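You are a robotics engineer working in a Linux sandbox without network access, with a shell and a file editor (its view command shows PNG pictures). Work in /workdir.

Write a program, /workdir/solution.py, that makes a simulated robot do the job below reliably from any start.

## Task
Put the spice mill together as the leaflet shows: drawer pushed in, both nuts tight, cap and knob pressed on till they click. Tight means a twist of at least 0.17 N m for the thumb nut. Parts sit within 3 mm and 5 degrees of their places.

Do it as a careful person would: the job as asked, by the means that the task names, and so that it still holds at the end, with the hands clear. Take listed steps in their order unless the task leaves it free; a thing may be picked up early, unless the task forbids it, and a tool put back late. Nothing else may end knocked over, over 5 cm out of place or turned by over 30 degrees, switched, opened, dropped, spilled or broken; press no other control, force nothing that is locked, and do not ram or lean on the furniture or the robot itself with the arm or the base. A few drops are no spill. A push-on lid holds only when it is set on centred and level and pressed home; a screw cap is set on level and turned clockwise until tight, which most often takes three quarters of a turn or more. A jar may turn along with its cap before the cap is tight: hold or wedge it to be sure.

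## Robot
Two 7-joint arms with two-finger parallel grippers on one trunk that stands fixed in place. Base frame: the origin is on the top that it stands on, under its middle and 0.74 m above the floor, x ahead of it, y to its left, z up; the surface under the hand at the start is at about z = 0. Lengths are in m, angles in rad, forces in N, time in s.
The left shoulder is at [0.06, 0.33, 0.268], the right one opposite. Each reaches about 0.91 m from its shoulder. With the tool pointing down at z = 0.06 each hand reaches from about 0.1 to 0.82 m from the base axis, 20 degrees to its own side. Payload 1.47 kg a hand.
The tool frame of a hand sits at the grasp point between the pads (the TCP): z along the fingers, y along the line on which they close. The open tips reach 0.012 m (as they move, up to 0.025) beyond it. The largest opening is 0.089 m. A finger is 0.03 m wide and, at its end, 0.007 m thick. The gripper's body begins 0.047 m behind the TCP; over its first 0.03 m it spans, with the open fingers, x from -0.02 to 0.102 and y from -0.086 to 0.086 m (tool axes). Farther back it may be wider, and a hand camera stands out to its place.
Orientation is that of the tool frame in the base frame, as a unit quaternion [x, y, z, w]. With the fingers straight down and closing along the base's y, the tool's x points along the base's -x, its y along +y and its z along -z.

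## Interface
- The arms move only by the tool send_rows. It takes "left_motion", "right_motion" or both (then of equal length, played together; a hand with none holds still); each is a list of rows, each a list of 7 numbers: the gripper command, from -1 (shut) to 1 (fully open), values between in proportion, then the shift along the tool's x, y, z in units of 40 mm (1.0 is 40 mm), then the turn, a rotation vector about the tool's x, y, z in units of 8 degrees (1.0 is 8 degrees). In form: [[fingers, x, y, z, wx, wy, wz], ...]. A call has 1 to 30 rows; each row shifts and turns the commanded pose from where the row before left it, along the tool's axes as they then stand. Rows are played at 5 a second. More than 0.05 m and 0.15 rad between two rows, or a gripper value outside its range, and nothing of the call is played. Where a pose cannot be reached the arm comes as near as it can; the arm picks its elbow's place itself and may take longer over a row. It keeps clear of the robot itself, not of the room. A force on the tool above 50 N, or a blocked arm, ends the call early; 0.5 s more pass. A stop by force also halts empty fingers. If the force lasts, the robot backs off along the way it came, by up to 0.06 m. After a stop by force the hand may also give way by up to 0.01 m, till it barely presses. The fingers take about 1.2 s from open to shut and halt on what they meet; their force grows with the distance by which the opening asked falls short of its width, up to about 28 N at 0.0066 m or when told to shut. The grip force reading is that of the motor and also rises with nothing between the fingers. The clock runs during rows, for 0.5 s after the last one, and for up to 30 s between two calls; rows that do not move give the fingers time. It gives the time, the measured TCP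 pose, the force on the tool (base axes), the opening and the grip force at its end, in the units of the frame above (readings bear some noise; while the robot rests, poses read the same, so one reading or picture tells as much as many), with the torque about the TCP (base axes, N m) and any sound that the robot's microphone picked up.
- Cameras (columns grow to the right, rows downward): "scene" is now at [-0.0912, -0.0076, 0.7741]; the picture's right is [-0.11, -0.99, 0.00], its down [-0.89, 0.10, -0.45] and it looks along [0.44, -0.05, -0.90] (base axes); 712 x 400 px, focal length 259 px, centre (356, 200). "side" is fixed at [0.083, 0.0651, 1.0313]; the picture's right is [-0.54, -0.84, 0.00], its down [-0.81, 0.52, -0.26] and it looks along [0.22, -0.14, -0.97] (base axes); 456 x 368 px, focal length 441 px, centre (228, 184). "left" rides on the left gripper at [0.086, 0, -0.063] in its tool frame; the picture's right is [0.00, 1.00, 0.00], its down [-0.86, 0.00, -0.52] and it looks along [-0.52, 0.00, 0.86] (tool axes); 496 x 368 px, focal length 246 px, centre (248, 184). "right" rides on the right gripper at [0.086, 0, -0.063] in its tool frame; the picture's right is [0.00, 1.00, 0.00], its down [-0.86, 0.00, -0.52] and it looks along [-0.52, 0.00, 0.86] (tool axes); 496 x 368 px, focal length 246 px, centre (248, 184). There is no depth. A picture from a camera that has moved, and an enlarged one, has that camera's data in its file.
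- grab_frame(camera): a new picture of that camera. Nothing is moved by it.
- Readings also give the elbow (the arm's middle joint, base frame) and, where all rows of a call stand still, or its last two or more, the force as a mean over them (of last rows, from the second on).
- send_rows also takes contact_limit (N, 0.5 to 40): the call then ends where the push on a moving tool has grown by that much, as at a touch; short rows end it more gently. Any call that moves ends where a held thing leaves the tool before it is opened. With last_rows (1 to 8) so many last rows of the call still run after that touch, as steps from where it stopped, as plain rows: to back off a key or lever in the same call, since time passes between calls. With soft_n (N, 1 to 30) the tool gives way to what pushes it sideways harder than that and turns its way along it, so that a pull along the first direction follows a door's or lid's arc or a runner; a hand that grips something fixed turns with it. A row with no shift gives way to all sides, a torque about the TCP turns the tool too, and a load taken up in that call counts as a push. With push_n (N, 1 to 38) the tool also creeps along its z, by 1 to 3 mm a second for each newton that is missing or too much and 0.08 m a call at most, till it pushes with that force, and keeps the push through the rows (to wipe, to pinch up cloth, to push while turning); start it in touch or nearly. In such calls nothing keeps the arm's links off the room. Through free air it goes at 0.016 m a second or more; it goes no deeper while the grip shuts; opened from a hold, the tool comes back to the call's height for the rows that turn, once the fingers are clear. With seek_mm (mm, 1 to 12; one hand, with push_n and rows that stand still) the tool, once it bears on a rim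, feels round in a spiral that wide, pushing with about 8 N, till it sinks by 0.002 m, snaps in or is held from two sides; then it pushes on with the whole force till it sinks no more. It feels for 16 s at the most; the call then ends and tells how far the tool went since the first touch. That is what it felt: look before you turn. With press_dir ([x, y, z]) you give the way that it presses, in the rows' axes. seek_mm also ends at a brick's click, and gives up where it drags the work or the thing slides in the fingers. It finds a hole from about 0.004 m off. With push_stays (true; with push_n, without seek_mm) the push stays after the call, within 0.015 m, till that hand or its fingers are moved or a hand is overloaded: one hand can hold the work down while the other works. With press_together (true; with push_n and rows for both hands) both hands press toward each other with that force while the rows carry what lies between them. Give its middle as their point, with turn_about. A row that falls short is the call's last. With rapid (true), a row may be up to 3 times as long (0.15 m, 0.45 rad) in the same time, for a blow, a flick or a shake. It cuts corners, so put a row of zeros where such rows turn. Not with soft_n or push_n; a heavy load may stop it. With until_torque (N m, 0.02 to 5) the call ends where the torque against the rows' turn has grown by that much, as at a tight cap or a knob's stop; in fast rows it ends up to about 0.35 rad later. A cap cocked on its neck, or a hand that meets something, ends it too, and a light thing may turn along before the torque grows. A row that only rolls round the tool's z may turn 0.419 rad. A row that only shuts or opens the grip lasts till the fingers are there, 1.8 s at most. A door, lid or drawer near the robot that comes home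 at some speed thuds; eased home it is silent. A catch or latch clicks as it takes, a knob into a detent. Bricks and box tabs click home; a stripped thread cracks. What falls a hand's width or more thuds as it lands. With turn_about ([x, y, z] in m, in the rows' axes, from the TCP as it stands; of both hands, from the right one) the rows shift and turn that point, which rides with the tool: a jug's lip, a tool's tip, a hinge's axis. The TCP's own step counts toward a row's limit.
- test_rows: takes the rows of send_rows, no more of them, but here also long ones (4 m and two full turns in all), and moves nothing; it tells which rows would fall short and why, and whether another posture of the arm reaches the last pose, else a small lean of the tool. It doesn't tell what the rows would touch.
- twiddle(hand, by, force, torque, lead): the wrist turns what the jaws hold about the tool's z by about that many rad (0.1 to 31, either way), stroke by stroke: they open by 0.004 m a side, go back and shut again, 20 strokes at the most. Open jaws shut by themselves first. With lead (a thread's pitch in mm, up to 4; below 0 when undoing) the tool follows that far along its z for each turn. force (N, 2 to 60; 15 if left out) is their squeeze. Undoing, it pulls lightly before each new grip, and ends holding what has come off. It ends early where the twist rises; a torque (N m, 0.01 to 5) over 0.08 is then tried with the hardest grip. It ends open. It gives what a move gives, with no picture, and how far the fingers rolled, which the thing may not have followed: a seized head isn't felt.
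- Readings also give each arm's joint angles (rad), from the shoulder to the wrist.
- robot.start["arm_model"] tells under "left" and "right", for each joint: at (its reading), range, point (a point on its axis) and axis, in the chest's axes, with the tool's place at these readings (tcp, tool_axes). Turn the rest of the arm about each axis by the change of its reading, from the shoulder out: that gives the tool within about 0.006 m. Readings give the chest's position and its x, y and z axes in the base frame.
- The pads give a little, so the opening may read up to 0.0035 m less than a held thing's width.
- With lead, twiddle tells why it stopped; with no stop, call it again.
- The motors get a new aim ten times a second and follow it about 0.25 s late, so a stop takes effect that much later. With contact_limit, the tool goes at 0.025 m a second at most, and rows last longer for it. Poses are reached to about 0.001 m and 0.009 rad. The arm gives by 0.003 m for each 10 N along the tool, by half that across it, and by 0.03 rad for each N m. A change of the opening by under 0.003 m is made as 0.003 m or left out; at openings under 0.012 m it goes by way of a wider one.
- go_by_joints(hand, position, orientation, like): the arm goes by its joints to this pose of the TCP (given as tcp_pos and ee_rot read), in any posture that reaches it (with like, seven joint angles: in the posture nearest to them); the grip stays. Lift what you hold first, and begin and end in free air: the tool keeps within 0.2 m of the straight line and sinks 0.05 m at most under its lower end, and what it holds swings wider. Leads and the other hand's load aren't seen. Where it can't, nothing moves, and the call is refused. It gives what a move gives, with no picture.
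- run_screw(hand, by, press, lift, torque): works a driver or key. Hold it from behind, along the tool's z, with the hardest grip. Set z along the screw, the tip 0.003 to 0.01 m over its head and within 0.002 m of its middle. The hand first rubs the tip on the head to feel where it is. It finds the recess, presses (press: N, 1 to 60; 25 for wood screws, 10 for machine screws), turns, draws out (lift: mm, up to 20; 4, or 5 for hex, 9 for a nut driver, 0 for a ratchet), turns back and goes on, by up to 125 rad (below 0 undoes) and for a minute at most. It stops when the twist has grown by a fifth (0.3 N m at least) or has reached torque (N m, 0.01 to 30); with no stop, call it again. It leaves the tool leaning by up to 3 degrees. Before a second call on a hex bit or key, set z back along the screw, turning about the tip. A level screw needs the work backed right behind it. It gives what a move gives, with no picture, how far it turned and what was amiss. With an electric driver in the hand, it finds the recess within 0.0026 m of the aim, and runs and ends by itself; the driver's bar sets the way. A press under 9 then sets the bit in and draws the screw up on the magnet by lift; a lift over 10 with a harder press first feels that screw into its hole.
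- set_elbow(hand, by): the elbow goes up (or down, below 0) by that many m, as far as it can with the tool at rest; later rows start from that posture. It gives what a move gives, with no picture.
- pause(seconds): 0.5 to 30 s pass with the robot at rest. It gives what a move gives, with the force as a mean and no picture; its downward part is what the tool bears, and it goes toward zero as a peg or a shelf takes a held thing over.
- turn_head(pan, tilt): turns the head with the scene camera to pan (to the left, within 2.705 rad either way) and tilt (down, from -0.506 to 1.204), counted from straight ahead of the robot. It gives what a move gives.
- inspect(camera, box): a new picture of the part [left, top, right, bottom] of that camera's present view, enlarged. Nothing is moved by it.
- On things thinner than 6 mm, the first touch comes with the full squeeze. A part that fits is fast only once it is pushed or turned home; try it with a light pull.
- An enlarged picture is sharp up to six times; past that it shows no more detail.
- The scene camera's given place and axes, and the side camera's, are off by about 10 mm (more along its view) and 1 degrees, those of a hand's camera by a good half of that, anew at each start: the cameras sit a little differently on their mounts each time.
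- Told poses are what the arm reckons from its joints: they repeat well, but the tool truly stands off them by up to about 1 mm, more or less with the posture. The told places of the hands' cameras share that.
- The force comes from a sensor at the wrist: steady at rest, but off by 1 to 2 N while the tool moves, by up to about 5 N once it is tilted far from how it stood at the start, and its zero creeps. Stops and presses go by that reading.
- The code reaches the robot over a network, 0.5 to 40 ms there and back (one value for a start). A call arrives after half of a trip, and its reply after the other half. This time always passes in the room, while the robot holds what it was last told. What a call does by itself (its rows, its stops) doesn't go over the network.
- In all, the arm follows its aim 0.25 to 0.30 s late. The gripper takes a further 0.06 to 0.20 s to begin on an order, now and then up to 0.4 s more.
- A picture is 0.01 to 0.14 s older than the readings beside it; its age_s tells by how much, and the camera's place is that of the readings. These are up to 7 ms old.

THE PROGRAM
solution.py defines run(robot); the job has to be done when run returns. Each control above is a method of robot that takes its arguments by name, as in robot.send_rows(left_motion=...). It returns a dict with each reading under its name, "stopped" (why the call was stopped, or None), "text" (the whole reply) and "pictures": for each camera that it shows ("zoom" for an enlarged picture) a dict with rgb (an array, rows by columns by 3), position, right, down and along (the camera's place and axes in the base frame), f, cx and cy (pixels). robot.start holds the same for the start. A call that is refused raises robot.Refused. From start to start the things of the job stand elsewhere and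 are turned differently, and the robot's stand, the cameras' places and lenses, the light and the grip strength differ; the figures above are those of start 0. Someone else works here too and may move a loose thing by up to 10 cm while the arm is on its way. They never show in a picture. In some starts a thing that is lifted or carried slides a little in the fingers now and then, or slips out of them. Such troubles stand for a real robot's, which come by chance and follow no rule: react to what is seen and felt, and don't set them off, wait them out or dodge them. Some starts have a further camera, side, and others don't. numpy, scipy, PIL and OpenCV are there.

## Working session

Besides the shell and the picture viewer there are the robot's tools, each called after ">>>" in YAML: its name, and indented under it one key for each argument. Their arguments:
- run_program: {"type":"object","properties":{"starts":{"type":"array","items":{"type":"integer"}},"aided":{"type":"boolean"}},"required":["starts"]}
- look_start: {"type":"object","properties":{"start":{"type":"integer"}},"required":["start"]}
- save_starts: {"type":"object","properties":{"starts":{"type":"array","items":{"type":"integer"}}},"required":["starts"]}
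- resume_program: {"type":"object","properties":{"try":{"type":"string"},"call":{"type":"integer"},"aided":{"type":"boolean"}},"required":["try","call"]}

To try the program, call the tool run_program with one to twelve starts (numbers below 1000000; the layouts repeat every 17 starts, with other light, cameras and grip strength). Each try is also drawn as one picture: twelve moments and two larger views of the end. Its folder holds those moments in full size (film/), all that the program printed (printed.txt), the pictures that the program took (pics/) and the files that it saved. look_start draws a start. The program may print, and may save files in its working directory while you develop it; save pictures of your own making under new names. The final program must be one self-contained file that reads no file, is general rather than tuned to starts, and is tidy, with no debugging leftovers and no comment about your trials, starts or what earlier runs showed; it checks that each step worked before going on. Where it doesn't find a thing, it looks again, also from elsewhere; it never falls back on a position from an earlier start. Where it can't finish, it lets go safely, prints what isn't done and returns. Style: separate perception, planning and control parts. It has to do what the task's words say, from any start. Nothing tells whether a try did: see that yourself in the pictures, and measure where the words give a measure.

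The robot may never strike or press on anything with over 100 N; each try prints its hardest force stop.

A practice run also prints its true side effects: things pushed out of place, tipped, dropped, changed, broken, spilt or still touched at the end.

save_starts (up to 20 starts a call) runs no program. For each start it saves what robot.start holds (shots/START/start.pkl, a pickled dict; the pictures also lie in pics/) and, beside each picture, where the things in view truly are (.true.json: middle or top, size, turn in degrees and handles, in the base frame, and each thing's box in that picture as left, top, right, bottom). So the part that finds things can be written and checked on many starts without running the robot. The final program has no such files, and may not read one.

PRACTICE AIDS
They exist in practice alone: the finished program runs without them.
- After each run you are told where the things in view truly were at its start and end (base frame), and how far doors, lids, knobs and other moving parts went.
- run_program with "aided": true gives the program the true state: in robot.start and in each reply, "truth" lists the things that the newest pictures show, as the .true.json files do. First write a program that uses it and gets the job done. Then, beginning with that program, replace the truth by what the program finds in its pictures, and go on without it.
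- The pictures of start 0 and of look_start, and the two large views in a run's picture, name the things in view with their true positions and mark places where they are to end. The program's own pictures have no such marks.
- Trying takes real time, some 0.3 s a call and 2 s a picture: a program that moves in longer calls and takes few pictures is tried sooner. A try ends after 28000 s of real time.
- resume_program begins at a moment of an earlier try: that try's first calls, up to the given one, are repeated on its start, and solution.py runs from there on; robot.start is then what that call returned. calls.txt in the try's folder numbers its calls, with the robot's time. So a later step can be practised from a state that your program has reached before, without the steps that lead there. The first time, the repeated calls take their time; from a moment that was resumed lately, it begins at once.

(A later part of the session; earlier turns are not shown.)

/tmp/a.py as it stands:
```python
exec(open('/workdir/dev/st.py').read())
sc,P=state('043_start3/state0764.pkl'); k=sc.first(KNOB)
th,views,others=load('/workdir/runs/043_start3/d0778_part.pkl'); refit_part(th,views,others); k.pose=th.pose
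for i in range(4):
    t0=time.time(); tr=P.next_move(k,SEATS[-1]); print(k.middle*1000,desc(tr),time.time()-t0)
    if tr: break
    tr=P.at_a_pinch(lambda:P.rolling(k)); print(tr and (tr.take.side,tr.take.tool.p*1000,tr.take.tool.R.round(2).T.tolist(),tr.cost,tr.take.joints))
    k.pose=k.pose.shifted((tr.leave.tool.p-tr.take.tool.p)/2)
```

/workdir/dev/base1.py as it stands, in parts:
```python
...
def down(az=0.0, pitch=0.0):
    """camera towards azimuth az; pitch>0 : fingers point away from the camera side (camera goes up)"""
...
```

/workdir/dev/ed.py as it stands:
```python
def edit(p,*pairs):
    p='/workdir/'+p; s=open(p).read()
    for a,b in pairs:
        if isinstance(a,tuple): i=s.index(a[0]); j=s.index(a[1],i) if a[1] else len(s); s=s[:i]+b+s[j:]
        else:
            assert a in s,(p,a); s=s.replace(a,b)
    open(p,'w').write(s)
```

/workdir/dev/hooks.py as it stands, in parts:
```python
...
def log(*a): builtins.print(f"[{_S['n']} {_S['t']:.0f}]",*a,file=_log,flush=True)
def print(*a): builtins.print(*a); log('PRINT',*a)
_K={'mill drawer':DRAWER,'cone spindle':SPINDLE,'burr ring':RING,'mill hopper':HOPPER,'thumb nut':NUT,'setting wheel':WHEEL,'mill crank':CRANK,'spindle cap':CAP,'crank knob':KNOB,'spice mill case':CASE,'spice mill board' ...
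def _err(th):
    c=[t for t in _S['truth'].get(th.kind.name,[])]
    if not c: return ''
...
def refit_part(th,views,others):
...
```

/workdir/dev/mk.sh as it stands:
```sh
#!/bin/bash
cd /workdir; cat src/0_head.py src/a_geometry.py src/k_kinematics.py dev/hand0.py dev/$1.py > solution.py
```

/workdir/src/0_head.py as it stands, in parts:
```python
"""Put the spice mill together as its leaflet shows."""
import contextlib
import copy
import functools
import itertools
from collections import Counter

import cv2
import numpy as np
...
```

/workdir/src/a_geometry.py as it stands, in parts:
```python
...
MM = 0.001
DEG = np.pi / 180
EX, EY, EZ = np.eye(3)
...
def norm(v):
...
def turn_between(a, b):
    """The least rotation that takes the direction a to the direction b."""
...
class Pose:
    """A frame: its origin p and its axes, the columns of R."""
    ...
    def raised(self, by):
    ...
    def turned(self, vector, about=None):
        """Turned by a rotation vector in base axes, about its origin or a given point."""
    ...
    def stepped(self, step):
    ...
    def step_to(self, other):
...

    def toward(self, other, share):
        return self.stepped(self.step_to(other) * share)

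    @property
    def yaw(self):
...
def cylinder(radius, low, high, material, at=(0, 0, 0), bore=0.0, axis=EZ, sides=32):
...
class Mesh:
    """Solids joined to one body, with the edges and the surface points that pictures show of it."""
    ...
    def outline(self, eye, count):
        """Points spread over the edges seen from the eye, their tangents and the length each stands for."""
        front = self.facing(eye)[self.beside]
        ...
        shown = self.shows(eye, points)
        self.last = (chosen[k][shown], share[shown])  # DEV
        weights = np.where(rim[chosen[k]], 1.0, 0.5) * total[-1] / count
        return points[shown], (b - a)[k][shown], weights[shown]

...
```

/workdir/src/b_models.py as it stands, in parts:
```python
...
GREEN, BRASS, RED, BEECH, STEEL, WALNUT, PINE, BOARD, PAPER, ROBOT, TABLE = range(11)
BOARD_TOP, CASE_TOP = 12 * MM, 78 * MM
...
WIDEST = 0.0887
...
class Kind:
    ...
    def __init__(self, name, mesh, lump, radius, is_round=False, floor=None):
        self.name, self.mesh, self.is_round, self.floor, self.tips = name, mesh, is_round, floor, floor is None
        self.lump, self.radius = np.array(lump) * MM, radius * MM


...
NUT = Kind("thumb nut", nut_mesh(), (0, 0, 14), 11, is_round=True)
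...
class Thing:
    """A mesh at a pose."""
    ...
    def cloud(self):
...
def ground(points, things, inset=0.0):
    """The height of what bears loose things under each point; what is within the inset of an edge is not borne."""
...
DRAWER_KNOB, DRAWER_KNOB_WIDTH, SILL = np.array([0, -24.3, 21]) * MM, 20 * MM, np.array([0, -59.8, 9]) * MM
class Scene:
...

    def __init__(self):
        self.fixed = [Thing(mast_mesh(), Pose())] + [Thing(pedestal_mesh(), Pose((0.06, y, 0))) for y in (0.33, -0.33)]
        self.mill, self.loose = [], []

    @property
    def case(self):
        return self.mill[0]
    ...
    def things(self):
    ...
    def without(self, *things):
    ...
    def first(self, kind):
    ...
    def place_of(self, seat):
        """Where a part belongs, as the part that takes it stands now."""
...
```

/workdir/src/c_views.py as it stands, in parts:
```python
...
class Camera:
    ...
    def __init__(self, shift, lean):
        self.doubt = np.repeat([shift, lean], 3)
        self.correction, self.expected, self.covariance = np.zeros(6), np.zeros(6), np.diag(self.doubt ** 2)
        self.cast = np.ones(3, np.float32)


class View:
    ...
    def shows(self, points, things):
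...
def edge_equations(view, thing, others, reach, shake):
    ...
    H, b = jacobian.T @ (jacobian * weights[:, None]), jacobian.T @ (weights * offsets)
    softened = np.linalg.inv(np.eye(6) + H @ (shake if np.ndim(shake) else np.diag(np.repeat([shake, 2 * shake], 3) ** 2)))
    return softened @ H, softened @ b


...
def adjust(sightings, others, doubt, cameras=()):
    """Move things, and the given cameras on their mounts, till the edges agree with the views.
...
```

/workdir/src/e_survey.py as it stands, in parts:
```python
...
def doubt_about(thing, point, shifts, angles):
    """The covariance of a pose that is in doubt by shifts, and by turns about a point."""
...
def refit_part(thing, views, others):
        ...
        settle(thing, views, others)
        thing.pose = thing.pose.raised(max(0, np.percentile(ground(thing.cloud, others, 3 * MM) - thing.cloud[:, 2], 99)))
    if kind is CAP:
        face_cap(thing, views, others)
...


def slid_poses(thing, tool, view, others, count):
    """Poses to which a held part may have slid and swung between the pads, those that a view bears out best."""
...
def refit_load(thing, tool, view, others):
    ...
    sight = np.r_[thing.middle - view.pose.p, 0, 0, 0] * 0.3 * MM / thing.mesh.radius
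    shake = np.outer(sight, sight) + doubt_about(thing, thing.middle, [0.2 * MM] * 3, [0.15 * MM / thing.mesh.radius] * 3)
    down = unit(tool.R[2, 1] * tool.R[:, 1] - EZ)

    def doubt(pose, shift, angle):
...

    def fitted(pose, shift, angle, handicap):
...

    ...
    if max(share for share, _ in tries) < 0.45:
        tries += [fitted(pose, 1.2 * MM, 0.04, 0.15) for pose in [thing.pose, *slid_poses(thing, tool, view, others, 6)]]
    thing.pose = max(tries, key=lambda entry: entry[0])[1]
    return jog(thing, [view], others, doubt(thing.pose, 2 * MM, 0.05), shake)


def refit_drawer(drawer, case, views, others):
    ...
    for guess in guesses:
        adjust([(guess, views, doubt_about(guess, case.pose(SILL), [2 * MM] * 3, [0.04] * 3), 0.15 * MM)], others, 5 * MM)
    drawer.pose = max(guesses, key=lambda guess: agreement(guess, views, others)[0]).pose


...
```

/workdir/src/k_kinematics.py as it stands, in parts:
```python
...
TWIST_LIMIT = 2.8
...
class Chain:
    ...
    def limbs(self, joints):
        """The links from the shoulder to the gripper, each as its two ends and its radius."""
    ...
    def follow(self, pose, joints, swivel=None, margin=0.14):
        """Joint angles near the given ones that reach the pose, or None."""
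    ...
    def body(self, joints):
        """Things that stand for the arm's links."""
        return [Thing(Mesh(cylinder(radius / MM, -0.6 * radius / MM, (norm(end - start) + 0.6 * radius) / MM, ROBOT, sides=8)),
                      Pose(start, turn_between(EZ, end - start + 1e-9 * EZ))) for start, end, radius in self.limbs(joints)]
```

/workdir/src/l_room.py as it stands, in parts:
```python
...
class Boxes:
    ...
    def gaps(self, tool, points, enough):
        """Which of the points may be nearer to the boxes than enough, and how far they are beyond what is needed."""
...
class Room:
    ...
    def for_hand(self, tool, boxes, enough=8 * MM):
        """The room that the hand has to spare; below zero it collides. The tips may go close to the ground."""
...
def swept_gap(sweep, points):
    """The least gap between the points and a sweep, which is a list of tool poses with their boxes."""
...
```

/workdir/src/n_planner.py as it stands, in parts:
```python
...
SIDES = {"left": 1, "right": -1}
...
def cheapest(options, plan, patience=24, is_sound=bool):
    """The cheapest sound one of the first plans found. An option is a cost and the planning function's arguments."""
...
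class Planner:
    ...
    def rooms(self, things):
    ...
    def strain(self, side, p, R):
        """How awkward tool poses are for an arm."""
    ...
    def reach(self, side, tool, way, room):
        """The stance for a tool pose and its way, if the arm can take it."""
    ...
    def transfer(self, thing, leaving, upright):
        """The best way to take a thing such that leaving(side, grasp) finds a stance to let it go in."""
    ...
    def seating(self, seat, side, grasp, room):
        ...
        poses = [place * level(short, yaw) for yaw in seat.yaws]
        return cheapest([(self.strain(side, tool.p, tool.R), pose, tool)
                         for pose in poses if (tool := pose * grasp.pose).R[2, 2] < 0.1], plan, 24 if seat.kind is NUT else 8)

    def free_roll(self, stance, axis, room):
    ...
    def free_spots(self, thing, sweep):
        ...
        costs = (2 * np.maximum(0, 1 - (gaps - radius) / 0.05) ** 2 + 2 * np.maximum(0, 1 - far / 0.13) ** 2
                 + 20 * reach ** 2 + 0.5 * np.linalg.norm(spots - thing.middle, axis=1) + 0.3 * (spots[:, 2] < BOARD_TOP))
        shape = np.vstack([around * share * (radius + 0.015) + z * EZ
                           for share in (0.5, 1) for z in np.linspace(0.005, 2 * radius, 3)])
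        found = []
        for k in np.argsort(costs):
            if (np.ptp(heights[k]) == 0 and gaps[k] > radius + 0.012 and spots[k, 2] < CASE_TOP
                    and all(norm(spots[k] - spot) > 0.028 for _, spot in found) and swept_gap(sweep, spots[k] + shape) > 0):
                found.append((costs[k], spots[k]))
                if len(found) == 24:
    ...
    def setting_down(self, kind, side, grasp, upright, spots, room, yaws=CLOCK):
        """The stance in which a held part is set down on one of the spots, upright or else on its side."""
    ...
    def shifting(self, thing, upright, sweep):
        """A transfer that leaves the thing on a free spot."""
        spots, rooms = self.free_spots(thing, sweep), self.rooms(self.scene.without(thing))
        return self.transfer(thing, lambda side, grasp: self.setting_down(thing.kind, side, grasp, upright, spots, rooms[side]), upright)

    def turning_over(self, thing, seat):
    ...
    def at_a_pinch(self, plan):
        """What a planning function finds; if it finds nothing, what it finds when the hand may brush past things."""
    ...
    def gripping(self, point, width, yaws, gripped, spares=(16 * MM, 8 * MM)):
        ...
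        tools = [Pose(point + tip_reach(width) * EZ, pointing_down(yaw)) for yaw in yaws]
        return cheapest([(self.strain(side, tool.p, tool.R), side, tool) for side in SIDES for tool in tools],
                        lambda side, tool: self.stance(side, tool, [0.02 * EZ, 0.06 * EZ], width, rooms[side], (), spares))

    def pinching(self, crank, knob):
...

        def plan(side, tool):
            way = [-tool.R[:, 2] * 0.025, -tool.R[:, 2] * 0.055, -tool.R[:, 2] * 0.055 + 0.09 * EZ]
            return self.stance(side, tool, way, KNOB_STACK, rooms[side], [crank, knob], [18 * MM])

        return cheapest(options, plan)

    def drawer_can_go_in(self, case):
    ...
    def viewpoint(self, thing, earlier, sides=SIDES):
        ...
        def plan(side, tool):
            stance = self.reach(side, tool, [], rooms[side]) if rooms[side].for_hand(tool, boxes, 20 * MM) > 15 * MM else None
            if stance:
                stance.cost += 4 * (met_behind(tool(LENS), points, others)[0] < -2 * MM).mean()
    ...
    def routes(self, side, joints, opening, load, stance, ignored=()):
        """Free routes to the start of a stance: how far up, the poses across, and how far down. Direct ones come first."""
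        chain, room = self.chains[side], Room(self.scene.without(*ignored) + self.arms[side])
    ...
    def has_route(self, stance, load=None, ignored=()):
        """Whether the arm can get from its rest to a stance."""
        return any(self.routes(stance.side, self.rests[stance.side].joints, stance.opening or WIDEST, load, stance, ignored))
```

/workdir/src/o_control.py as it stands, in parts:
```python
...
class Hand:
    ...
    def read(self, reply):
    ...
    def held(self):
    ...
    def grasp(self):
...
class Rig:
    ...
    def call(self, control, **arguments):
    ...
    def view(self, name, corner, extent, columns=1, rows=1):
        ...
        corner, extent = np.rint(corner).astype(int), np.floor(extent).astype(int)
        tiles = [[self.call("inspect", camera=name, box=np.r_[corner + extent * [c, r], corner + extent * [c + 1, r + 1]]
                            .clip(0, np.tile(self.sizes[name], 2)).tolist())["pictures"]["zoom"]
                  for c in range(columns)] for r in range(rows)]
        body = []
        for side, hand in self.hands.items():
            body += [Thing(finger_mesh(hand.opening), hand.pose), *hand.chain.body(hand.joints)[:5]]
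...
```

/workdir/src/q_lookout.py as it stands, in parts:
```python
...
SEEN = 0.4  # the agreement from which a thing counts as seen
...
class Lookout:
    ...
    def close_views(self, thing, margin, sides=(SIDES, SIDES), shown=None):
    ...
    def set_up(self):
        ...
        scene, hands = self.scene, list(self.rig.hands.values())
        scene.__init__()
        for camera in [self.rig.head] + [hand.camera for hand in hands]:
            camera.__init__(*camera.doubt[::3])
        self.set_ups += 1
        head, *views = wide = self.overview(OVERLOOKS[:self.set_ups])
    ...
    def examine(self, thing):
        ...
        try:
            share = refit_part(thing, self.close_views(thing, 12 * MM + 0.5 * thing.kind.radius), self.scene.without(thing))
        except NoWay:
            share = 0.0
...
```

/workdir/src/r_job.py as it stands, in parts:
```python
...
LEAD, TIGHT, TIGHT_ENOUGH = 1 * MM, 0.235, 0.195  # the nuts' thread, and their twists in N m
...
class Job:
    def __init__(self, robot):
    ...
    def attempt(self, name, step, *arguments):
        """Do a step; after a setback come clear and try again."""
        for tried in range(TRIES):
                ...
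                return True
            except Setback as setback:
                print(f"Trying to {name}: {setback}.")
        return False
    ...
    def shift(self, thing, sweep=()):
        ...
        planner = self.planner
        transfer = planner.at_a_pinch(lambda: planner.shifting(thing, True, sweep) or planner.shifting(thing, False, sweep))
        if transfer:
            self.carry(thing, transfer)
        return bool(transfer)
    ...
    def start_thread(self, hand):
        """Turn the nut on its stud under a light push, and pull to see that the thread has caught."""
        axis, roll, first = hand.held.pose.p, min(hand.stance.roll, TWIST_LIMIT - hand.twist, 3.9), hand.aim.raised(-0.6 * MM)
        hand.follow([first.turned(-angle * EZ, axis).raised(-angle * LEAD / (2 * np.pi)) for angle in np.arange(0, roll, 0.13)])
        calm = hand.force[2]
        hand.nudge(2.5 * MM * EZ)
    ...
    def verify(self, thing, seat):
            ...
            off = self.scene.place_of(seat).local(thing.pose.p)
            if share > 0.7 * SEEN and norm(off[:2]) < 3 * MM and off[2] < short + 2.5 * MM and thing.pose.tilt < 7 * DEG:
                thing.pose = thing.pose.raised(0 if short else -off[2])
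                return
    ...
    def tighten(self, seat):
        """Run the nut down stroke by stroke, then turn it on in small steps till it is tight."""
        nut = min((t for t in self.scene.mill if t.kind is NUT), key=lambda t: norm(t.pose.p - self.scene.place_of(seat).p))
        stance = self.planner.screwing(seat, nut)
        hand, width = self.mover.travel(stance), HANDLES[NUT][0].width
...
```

```bash
cd /workdir && cat > /tmp/e.py <<'E'
exec(open('/workdir/dev/ed.py').read())
edit('src/0_head.py',
('''"""Put the spice mill together as its leaflet shows."""''','''"""Put the spice mill together as its leaflet shows.

Shapes     the parts as meshes, and their seats in the mill.
Perception fits these shapes to the cameras' pictures.
Planning   chooses grasps, stances and routes that keep clear of all things.
Control    moves the hands by feel, and takes the cameras where they are needed.
The job    goes through the leaflet's steps, checks each one, and tries again after a setback.
"""'''))
edit('src/a_geometry.py',
('''    def toward(self, other, share):
        return self.stepped(self.step_to(other) * share)

''',''),
('''        self.last = (chosen[k][shown], share[shown])  # DEV
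''',''))
edit('src/b_models.py',
('''    def __init__(self):
        self.fixed = [''','''    def __init__(self):
        self.forget()

    def forget(self):
        """Keep nothing but the robot's own mast and pedestals."""
        self.fixed = ['''),
('''        self.name, self.mesh, self.is_round, self.floor, self.tips = name, mesh, is_round, floor, floor is None
''','''        self.name, self.mesh, self.is_round, self.floor, self.is_part = name, mesh, is_round, floor, floor is None
'''))
edit('src/c_views.py',
('''        self.doubt = np.repeat([shift, lean], 3)
''','''        self.doubt = np.repeat([shift, lean], 3)
        self.forget()

    def forget(self):
'''),
('''    softened = np.linalg.inv(np.eye(6) + H @ (shake if np.ndim(shake) else np.diag(np.repeat([shake, 2 * shake], 3) ** 2)))
''','''    shake = shake if np.ndim(shake) else np.diag(np.repeat([shake, 2 * shake], 3) ** 2)
    softened = np.linalg.inv(np.eye(6) + H @ shake)
'''))
edit('src/e_survey.py',
('''        thing.pose = thing.pose.raised(max(0, np.percentile(ground(thing.cloud, others, 3 * MM) - thing.cloud[:, 2], 99)))
''','''        sunk = np.percentile(ground(thing.cloud, others, 3 * MM) - thing.cloud[:, 2], 99)
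        thing.pose = thing.pose.raised(max(0, sunk))
'''),
('''    shake = np.outer(sight, sight) + doubt_about(thing, thing.middle, [0.2 * MM] * 3, [0.15 * MM / thing.mesh.radius] * 3)
''','''    tremor = doubt_about(thing, thing.middle, [0.2 * MM] * 3, [0.15 * MM / thing.mesh.radius] * 3)
    shake = np.outer(sight, sight) + tremor
'''),
('''        tries += [fitted(pose, 1.2 * MM, 0.04, 0.15) for pose in [thing.pose, *slid_poses(thing, tool, view, others, 6)]]
''','''        slid = slid_poses(thing, tool, view, others, 6)
        tries += [fitted(pose, 1.2 * MM, 0.04, 0.15) for pose in [thing.pose, *slid]]
'''),
('''        adjust([(guess, views, doubt_about(guess, case.pose(SILL), [2 * MM] * 3, [0.04] * 3), 0.15 * MM)], others, 5 * MM)
''','''        doubt = doubt_about(guess, case.pose(SILL), [2 * MM] * 3, [0.04] * 3)
        adjust([(guess, views, doubt, 0.15 * MM)], others, 5 * MM)
'''))
edit('src/k_kinematics.py',
('''        return [Thing(Mesh(cylinder(radius / MM, -0.6 * radius / MM, (norm(end - start) + 0.6 * radius) / MM, ROBOT, sides=8)),
                      Pose(start, turn_between(EZ, end - start + 1e-9 * EZ))) for start, end, radius in self.limbs(joints)]''',
'''        links = []
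        for start, end, radius in self.limbs(joints):
            size = np.array([radius, -0.6 * radius, norm(end - start) + 0.6 * radius]) / MM
            pose = Pose(start, turn_between(EZ, end - start + 1e-9 * EZ))
            links.append(Thing(Mesh(cylinder(*size, ROBOT, sides=8)), pose))
        return links'''))
edit('src/n_planner.py',
('''        return cheapest([(self.strain(side, tool.p, tool.R), pose, tool)
                         for pose in poses if (tool := pose * grasp.pose).R[2, 2] < 0.1], plan, 24 if seat.kind is NUT else 8)
''','''        options = [(self.strain(side, tool.p, tool.R), pose, tool)
                   for pose in poses if (tool := pose * grasp.pose).R[2, 2] < 0.1]
        return cheapest(options, plan, 24 if seat.kind is NUT else 8)
'''),
(''' + 20 * reach ** 2 + 0.5 * np.linalg.norm(spots - thing.middle, axis=1) + 0.3 * (spots[:, 2] < BOARD_TOP))
''',''' + 20 * reach ** 2 + 0.5 * np.linalg.norm(spots - thing.middle, axis=1)
                 + 0.3 * (spots[:, 2] < BOARD_TOP))
'''),
('''            if (np.ptp(heights[k]) == 0 and gaps[k] > radius + 0.012 and spots[k, 2] < CASE_TOP
                    and all(norm(spots[k] - spot) > 0.028 for _, spot in found) and swept_gap(sweep, spots[k] + shape) > 0):
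''','''            is_free = np.ptp(heights[k]) == 0 and gaps[k] > radius + 0.012 and spots[k, 2] < CASE_TOP
            if (is_free and all(norm(spots[k] - spot) > 0.028 for _, spot in found)
                    and swept_gap(sweep, spots[k] + shape) > 0):
'''),
('''        return self.transfer(thing, lambda side, grasp: self.setting_down(thing.kind, side, grasp, upright, spots, rooms[side]), upright)
''','''
        def leaving(side, grasp):
            return self.setting_down(thing.kind, side, grasp, upright, spots, rooms[side])

        return self.transfer(thing, leaving, upright)
'''),
('''        return cheapest([(self.strain(side, tool.p, tool.R), side, tool) for side in SIDES for tool in tools],
                        lambda side, tool: self.stance(side, tool, [0.02 * EZ, 0.06 * EZ], width, rooms[side], (), spares))
''','''
        def plan(side, tool):
            return self.stance(side, tool, [0.02 * EZ, 0.06 * EZ], width, rooms[side], (), spares)

        return cheapest([(self.strain(side, tool.p, tool.R), side, tool) for side in SIDES for tool in tools], plan)
'''),
('''            stance = self.reach(side, tool, [], rooms[side]) if rooms[side].for_hand(tool, boxes, 20 * MM) > 15 * MM else None
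''','''            if rooms[side].for_hand(tool, boxes, 20 * MM) <= 15 * MM:
                return None
            stance = self.reach(side, tool, [], rooms[side])
'''),
('''        """Free routes to the start of a stance: how far up, the poses across, and how far down. Direct ones come first."""''',
'''        """Free routes to the start of a stance, direct ones first: how far up, the poses across, how far down."""'''),
('''        return any(self.routes(stance.side, self.rests[stance.side].joints, stance.opening or WIDEST, load, stance, ignored))''',
'''        rest = self.rests[stance.side]
        return any(self.routes(stance.side, rest.joints, stance.opening or WIDEST, load, stance, ignored))'''))
edit('src/o_control.py',
('''        tiles = [[self.call("inspect", camera=name, box=np.r_[corner + extent * [c, r], corner + extent * [c + 1, r + 1]]
                            .clip(0, np.tile(self.sizes[name], 2)).tolist())["pictures"]["zoom"]
                  for c in range(columns)] for r in range(rows)]
        body = []
''','''
        def tile(*place):
            box = np.clip(corner + extent * np.add(place, [[0], [1]]), 0, self.sizes[name])
            return self.call("inspect", camera=name, box=box.ravel().tolist())["pictures"]["zoom"]

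        tiles, body = [[tile(column, row) for column in range(columns)] for row in range(rows)], []
'''))
edit('src/q_lookout.py',
('''        scene.__init__()
''','''        scene.forget()
'''),
('''            camera.__init__(*camera.doubt[::3])
''','''            camera.forget()
'''),
('''            share = refit_part(thing, self.close_views(thing, 12 * MM + 0.5 * thing.kind.radius), self.scene.without(thing))
''','''            views = self.close_views(thing, 12 * MM + 0.5 * thing.kind.radius)
            share = refit_part(thing, views, self.scene.without(thing))
'''))
edit('src/r_job.py',
('''        transfer = planner.at_a_pinch(lambda: planner.shifting(thing, True, sweep) or planner.shifting(thing, False, sweep))
''','''        transfer = planner.at_a_pinch(lambda: planner.shifting(thing, True, sweep)
                                      or planner.shifting(thing, False, sweep))
'''),
('''        axis, roll, first = hand.held.pose.p, min(hand.stance.roll, TWIST_LIMIT - hand.twist, 3.9), hand.aim.raised(-0.6 * MM)
        hand.follow([first.turned(-angle * EZ, axis).raised(-angle * LEAD / (2 * np.pi)) for angle in np.arange(0, roll, 0.13)])
''','''        axis, first = hand.held.pose.p, hand.aim.raised(-0.6 * MM)
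        angles = np.arange(0, min(hand.stance.roll, TWIST_LIMIT - hand.twist, 3.9), 0.13)
        hand.follow([first.turned(-angle * EZ, axis).raised(-angle * LEAD / (2 * np.pi)) for angle in angles])
'''),
('''            if share > 0.7 * SEEN and norm(off[:2]) < 3 * MM and off[2] < short + 2.5 * MM and thing.pose.tilt < 7 * DEG:
''','''            is_seated = norm(off[:2]) < 3 * MM and off[2] < short + 2.5 * MM and thing.pose.tilt < 7 * DEG
            if share > 0.7 * SEEN and is_seated:
'''),
('''        nut = min((t for t in self.scene.mill if t.kind is NUT), key=lambda t: norm(t.pose.p - self.scene.place_of(seat).p))
''','''        nuts = [thing for thing in self.scene.mill if thing.kind is NUT]
        nut = min(nuts, key=lambda thing: norm(thing.pose.p - self.scene.place_of(seat).p))
'''))
E
python3 /tmp/e.py && sed -i 's/\.tips\b/.is_part/g' src/*.py && python3 dev/build.py final; awk 'length>120{print FILENAME":"FNR": "length}' src/*.py; grep -n "is_part" src/*.py | cut -c1-150; grep -n "\.tips\|mesh.last" dev/hooks.py dev/dd.py dev/st.py dev/plan.py
```

```text
2871 lines
src/b_models.py:135:        self.name, self.mesh, self.is_round, self.floor, self.is_part = name, mesh, is_round, floor, floor is None
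src/d_finding.py:155:    cells[..., 2] = (ground(cells, others) if kind.is_part else kind.floor) + kind.lump[2]
src/d_finding.py:165:        edged = view.read(view.near_edge, points)[0] if kind.is_part else np.ones(len(points))
src/d_finding.py:188:        lumps[..., 2] = (ground(points, others) - points[..., 2]).max(2) if kind.is_part else kind.floor + kind.lump[2]
src/d_finding.py:238:    gap = abs(np.percentile(points[:, 2] - ground(points, others), 1)) if kind.is_part else 0
src/d_finding.py:246:               for other in others if other.kind and other.kind.is_part)
src/d_finding.py:269:        doubt = np.repeat([0.3 * kind.radius, 0.2], 3) if kind.is_part else level_doubt(0.4 * kind.radius, 0.1)
src/d_finding.py:270:        if not kind.is_part:
dev/plan.py:6:        t=Thing.of(K[n],Pose(p,R)); (sc.mill if t.kind is CASE else sc.loose if t.kind.tips else sc.fixed).append(t)
dev/plan.py:14:            if k.tips and not(k is KNOB and l==8): t=Thing.of(k,Pose(R=turn(c['yaw']*DEG*EZ)@turn(c['tilt']*DEG*EX*0))); t.pose.p=np.array(c['centre'])-t.pose.R@t.mesh.middle; sc.loose.append(t)
```

```bash
cd /workdir && sed -i 's/\.tips\b/.is_part/g' dev/plan.py && cat > /tmp/e.py <<'E'
exec(open('/workdir/dev/ed.py').read())
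edit('src/r_job.py',
('''        """Do a step; after a setback come clear and try again."""''','''        """Do a step; after a setback of any kind come clear, look the table over and try again."""'''),
('''            except Setback as setback:
                print(f"Trying to {name}: {setback}.")''','''            except Exception as setback:
                print(f"Trying to {name}: {setback}.")'''),
('''            except Setback as setback:
                print(f"Trying to stand clear: {setback}.")''','''            except Exception as setback:
                print(f"Trying to stand clear: {setback}.")'''))
edit('dev/hooks.py',
('''def print(*a): builtins.print(*a); log('PRINT',*a)''','''def print(*a):
    import sys
    builtins.print(*a); log('PRINT',*a); e=sys.exc_info()[1]
    if e and not isinstance(e,Setback): log('BUG',_tb.format_exc()); builtins.print('BUG')'''))
E
python3 /tmp/e.py; python3 dev/build.py tries=6 drift=.9; python3 /tmp/a.py
```

```text
3003 lines
[ 80.7 244.   13.7] None 10.309304237365723
('left', array([109.3, 242.2,  49.1]), [[-0.05, -1.0, 0.0], [-0.5, 0.02, 0.87], [-0.87, 0.04, -0.5]], np.float64(2.072327908038826), array([ 0.4, -0.2, -0. ,  2.8,  0.3,  1.6, -1.4]))
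[ 80.1 232.1  13.7] None 8.487481117248535
('left', array([108.7, 230.2,  49.1]), [[-0.05, -1.0, 0.0], [-0.5, 0.02, 0.87], [-0.87, 0.04, -0.5]], np.float64(1.7551601384112208), array([ 0.4, -0.2, -0. ,  2.8,  0.3,  1.6, -1.4]))
[ 79.6 220.1  13.7] mount l w30 take(t50 az-164 o38 [ 97.5 214.8  34.2]) leave(t30 az31 o42 [393.8 -53.9 194.3]) c4.6 2.7730393409729004
```

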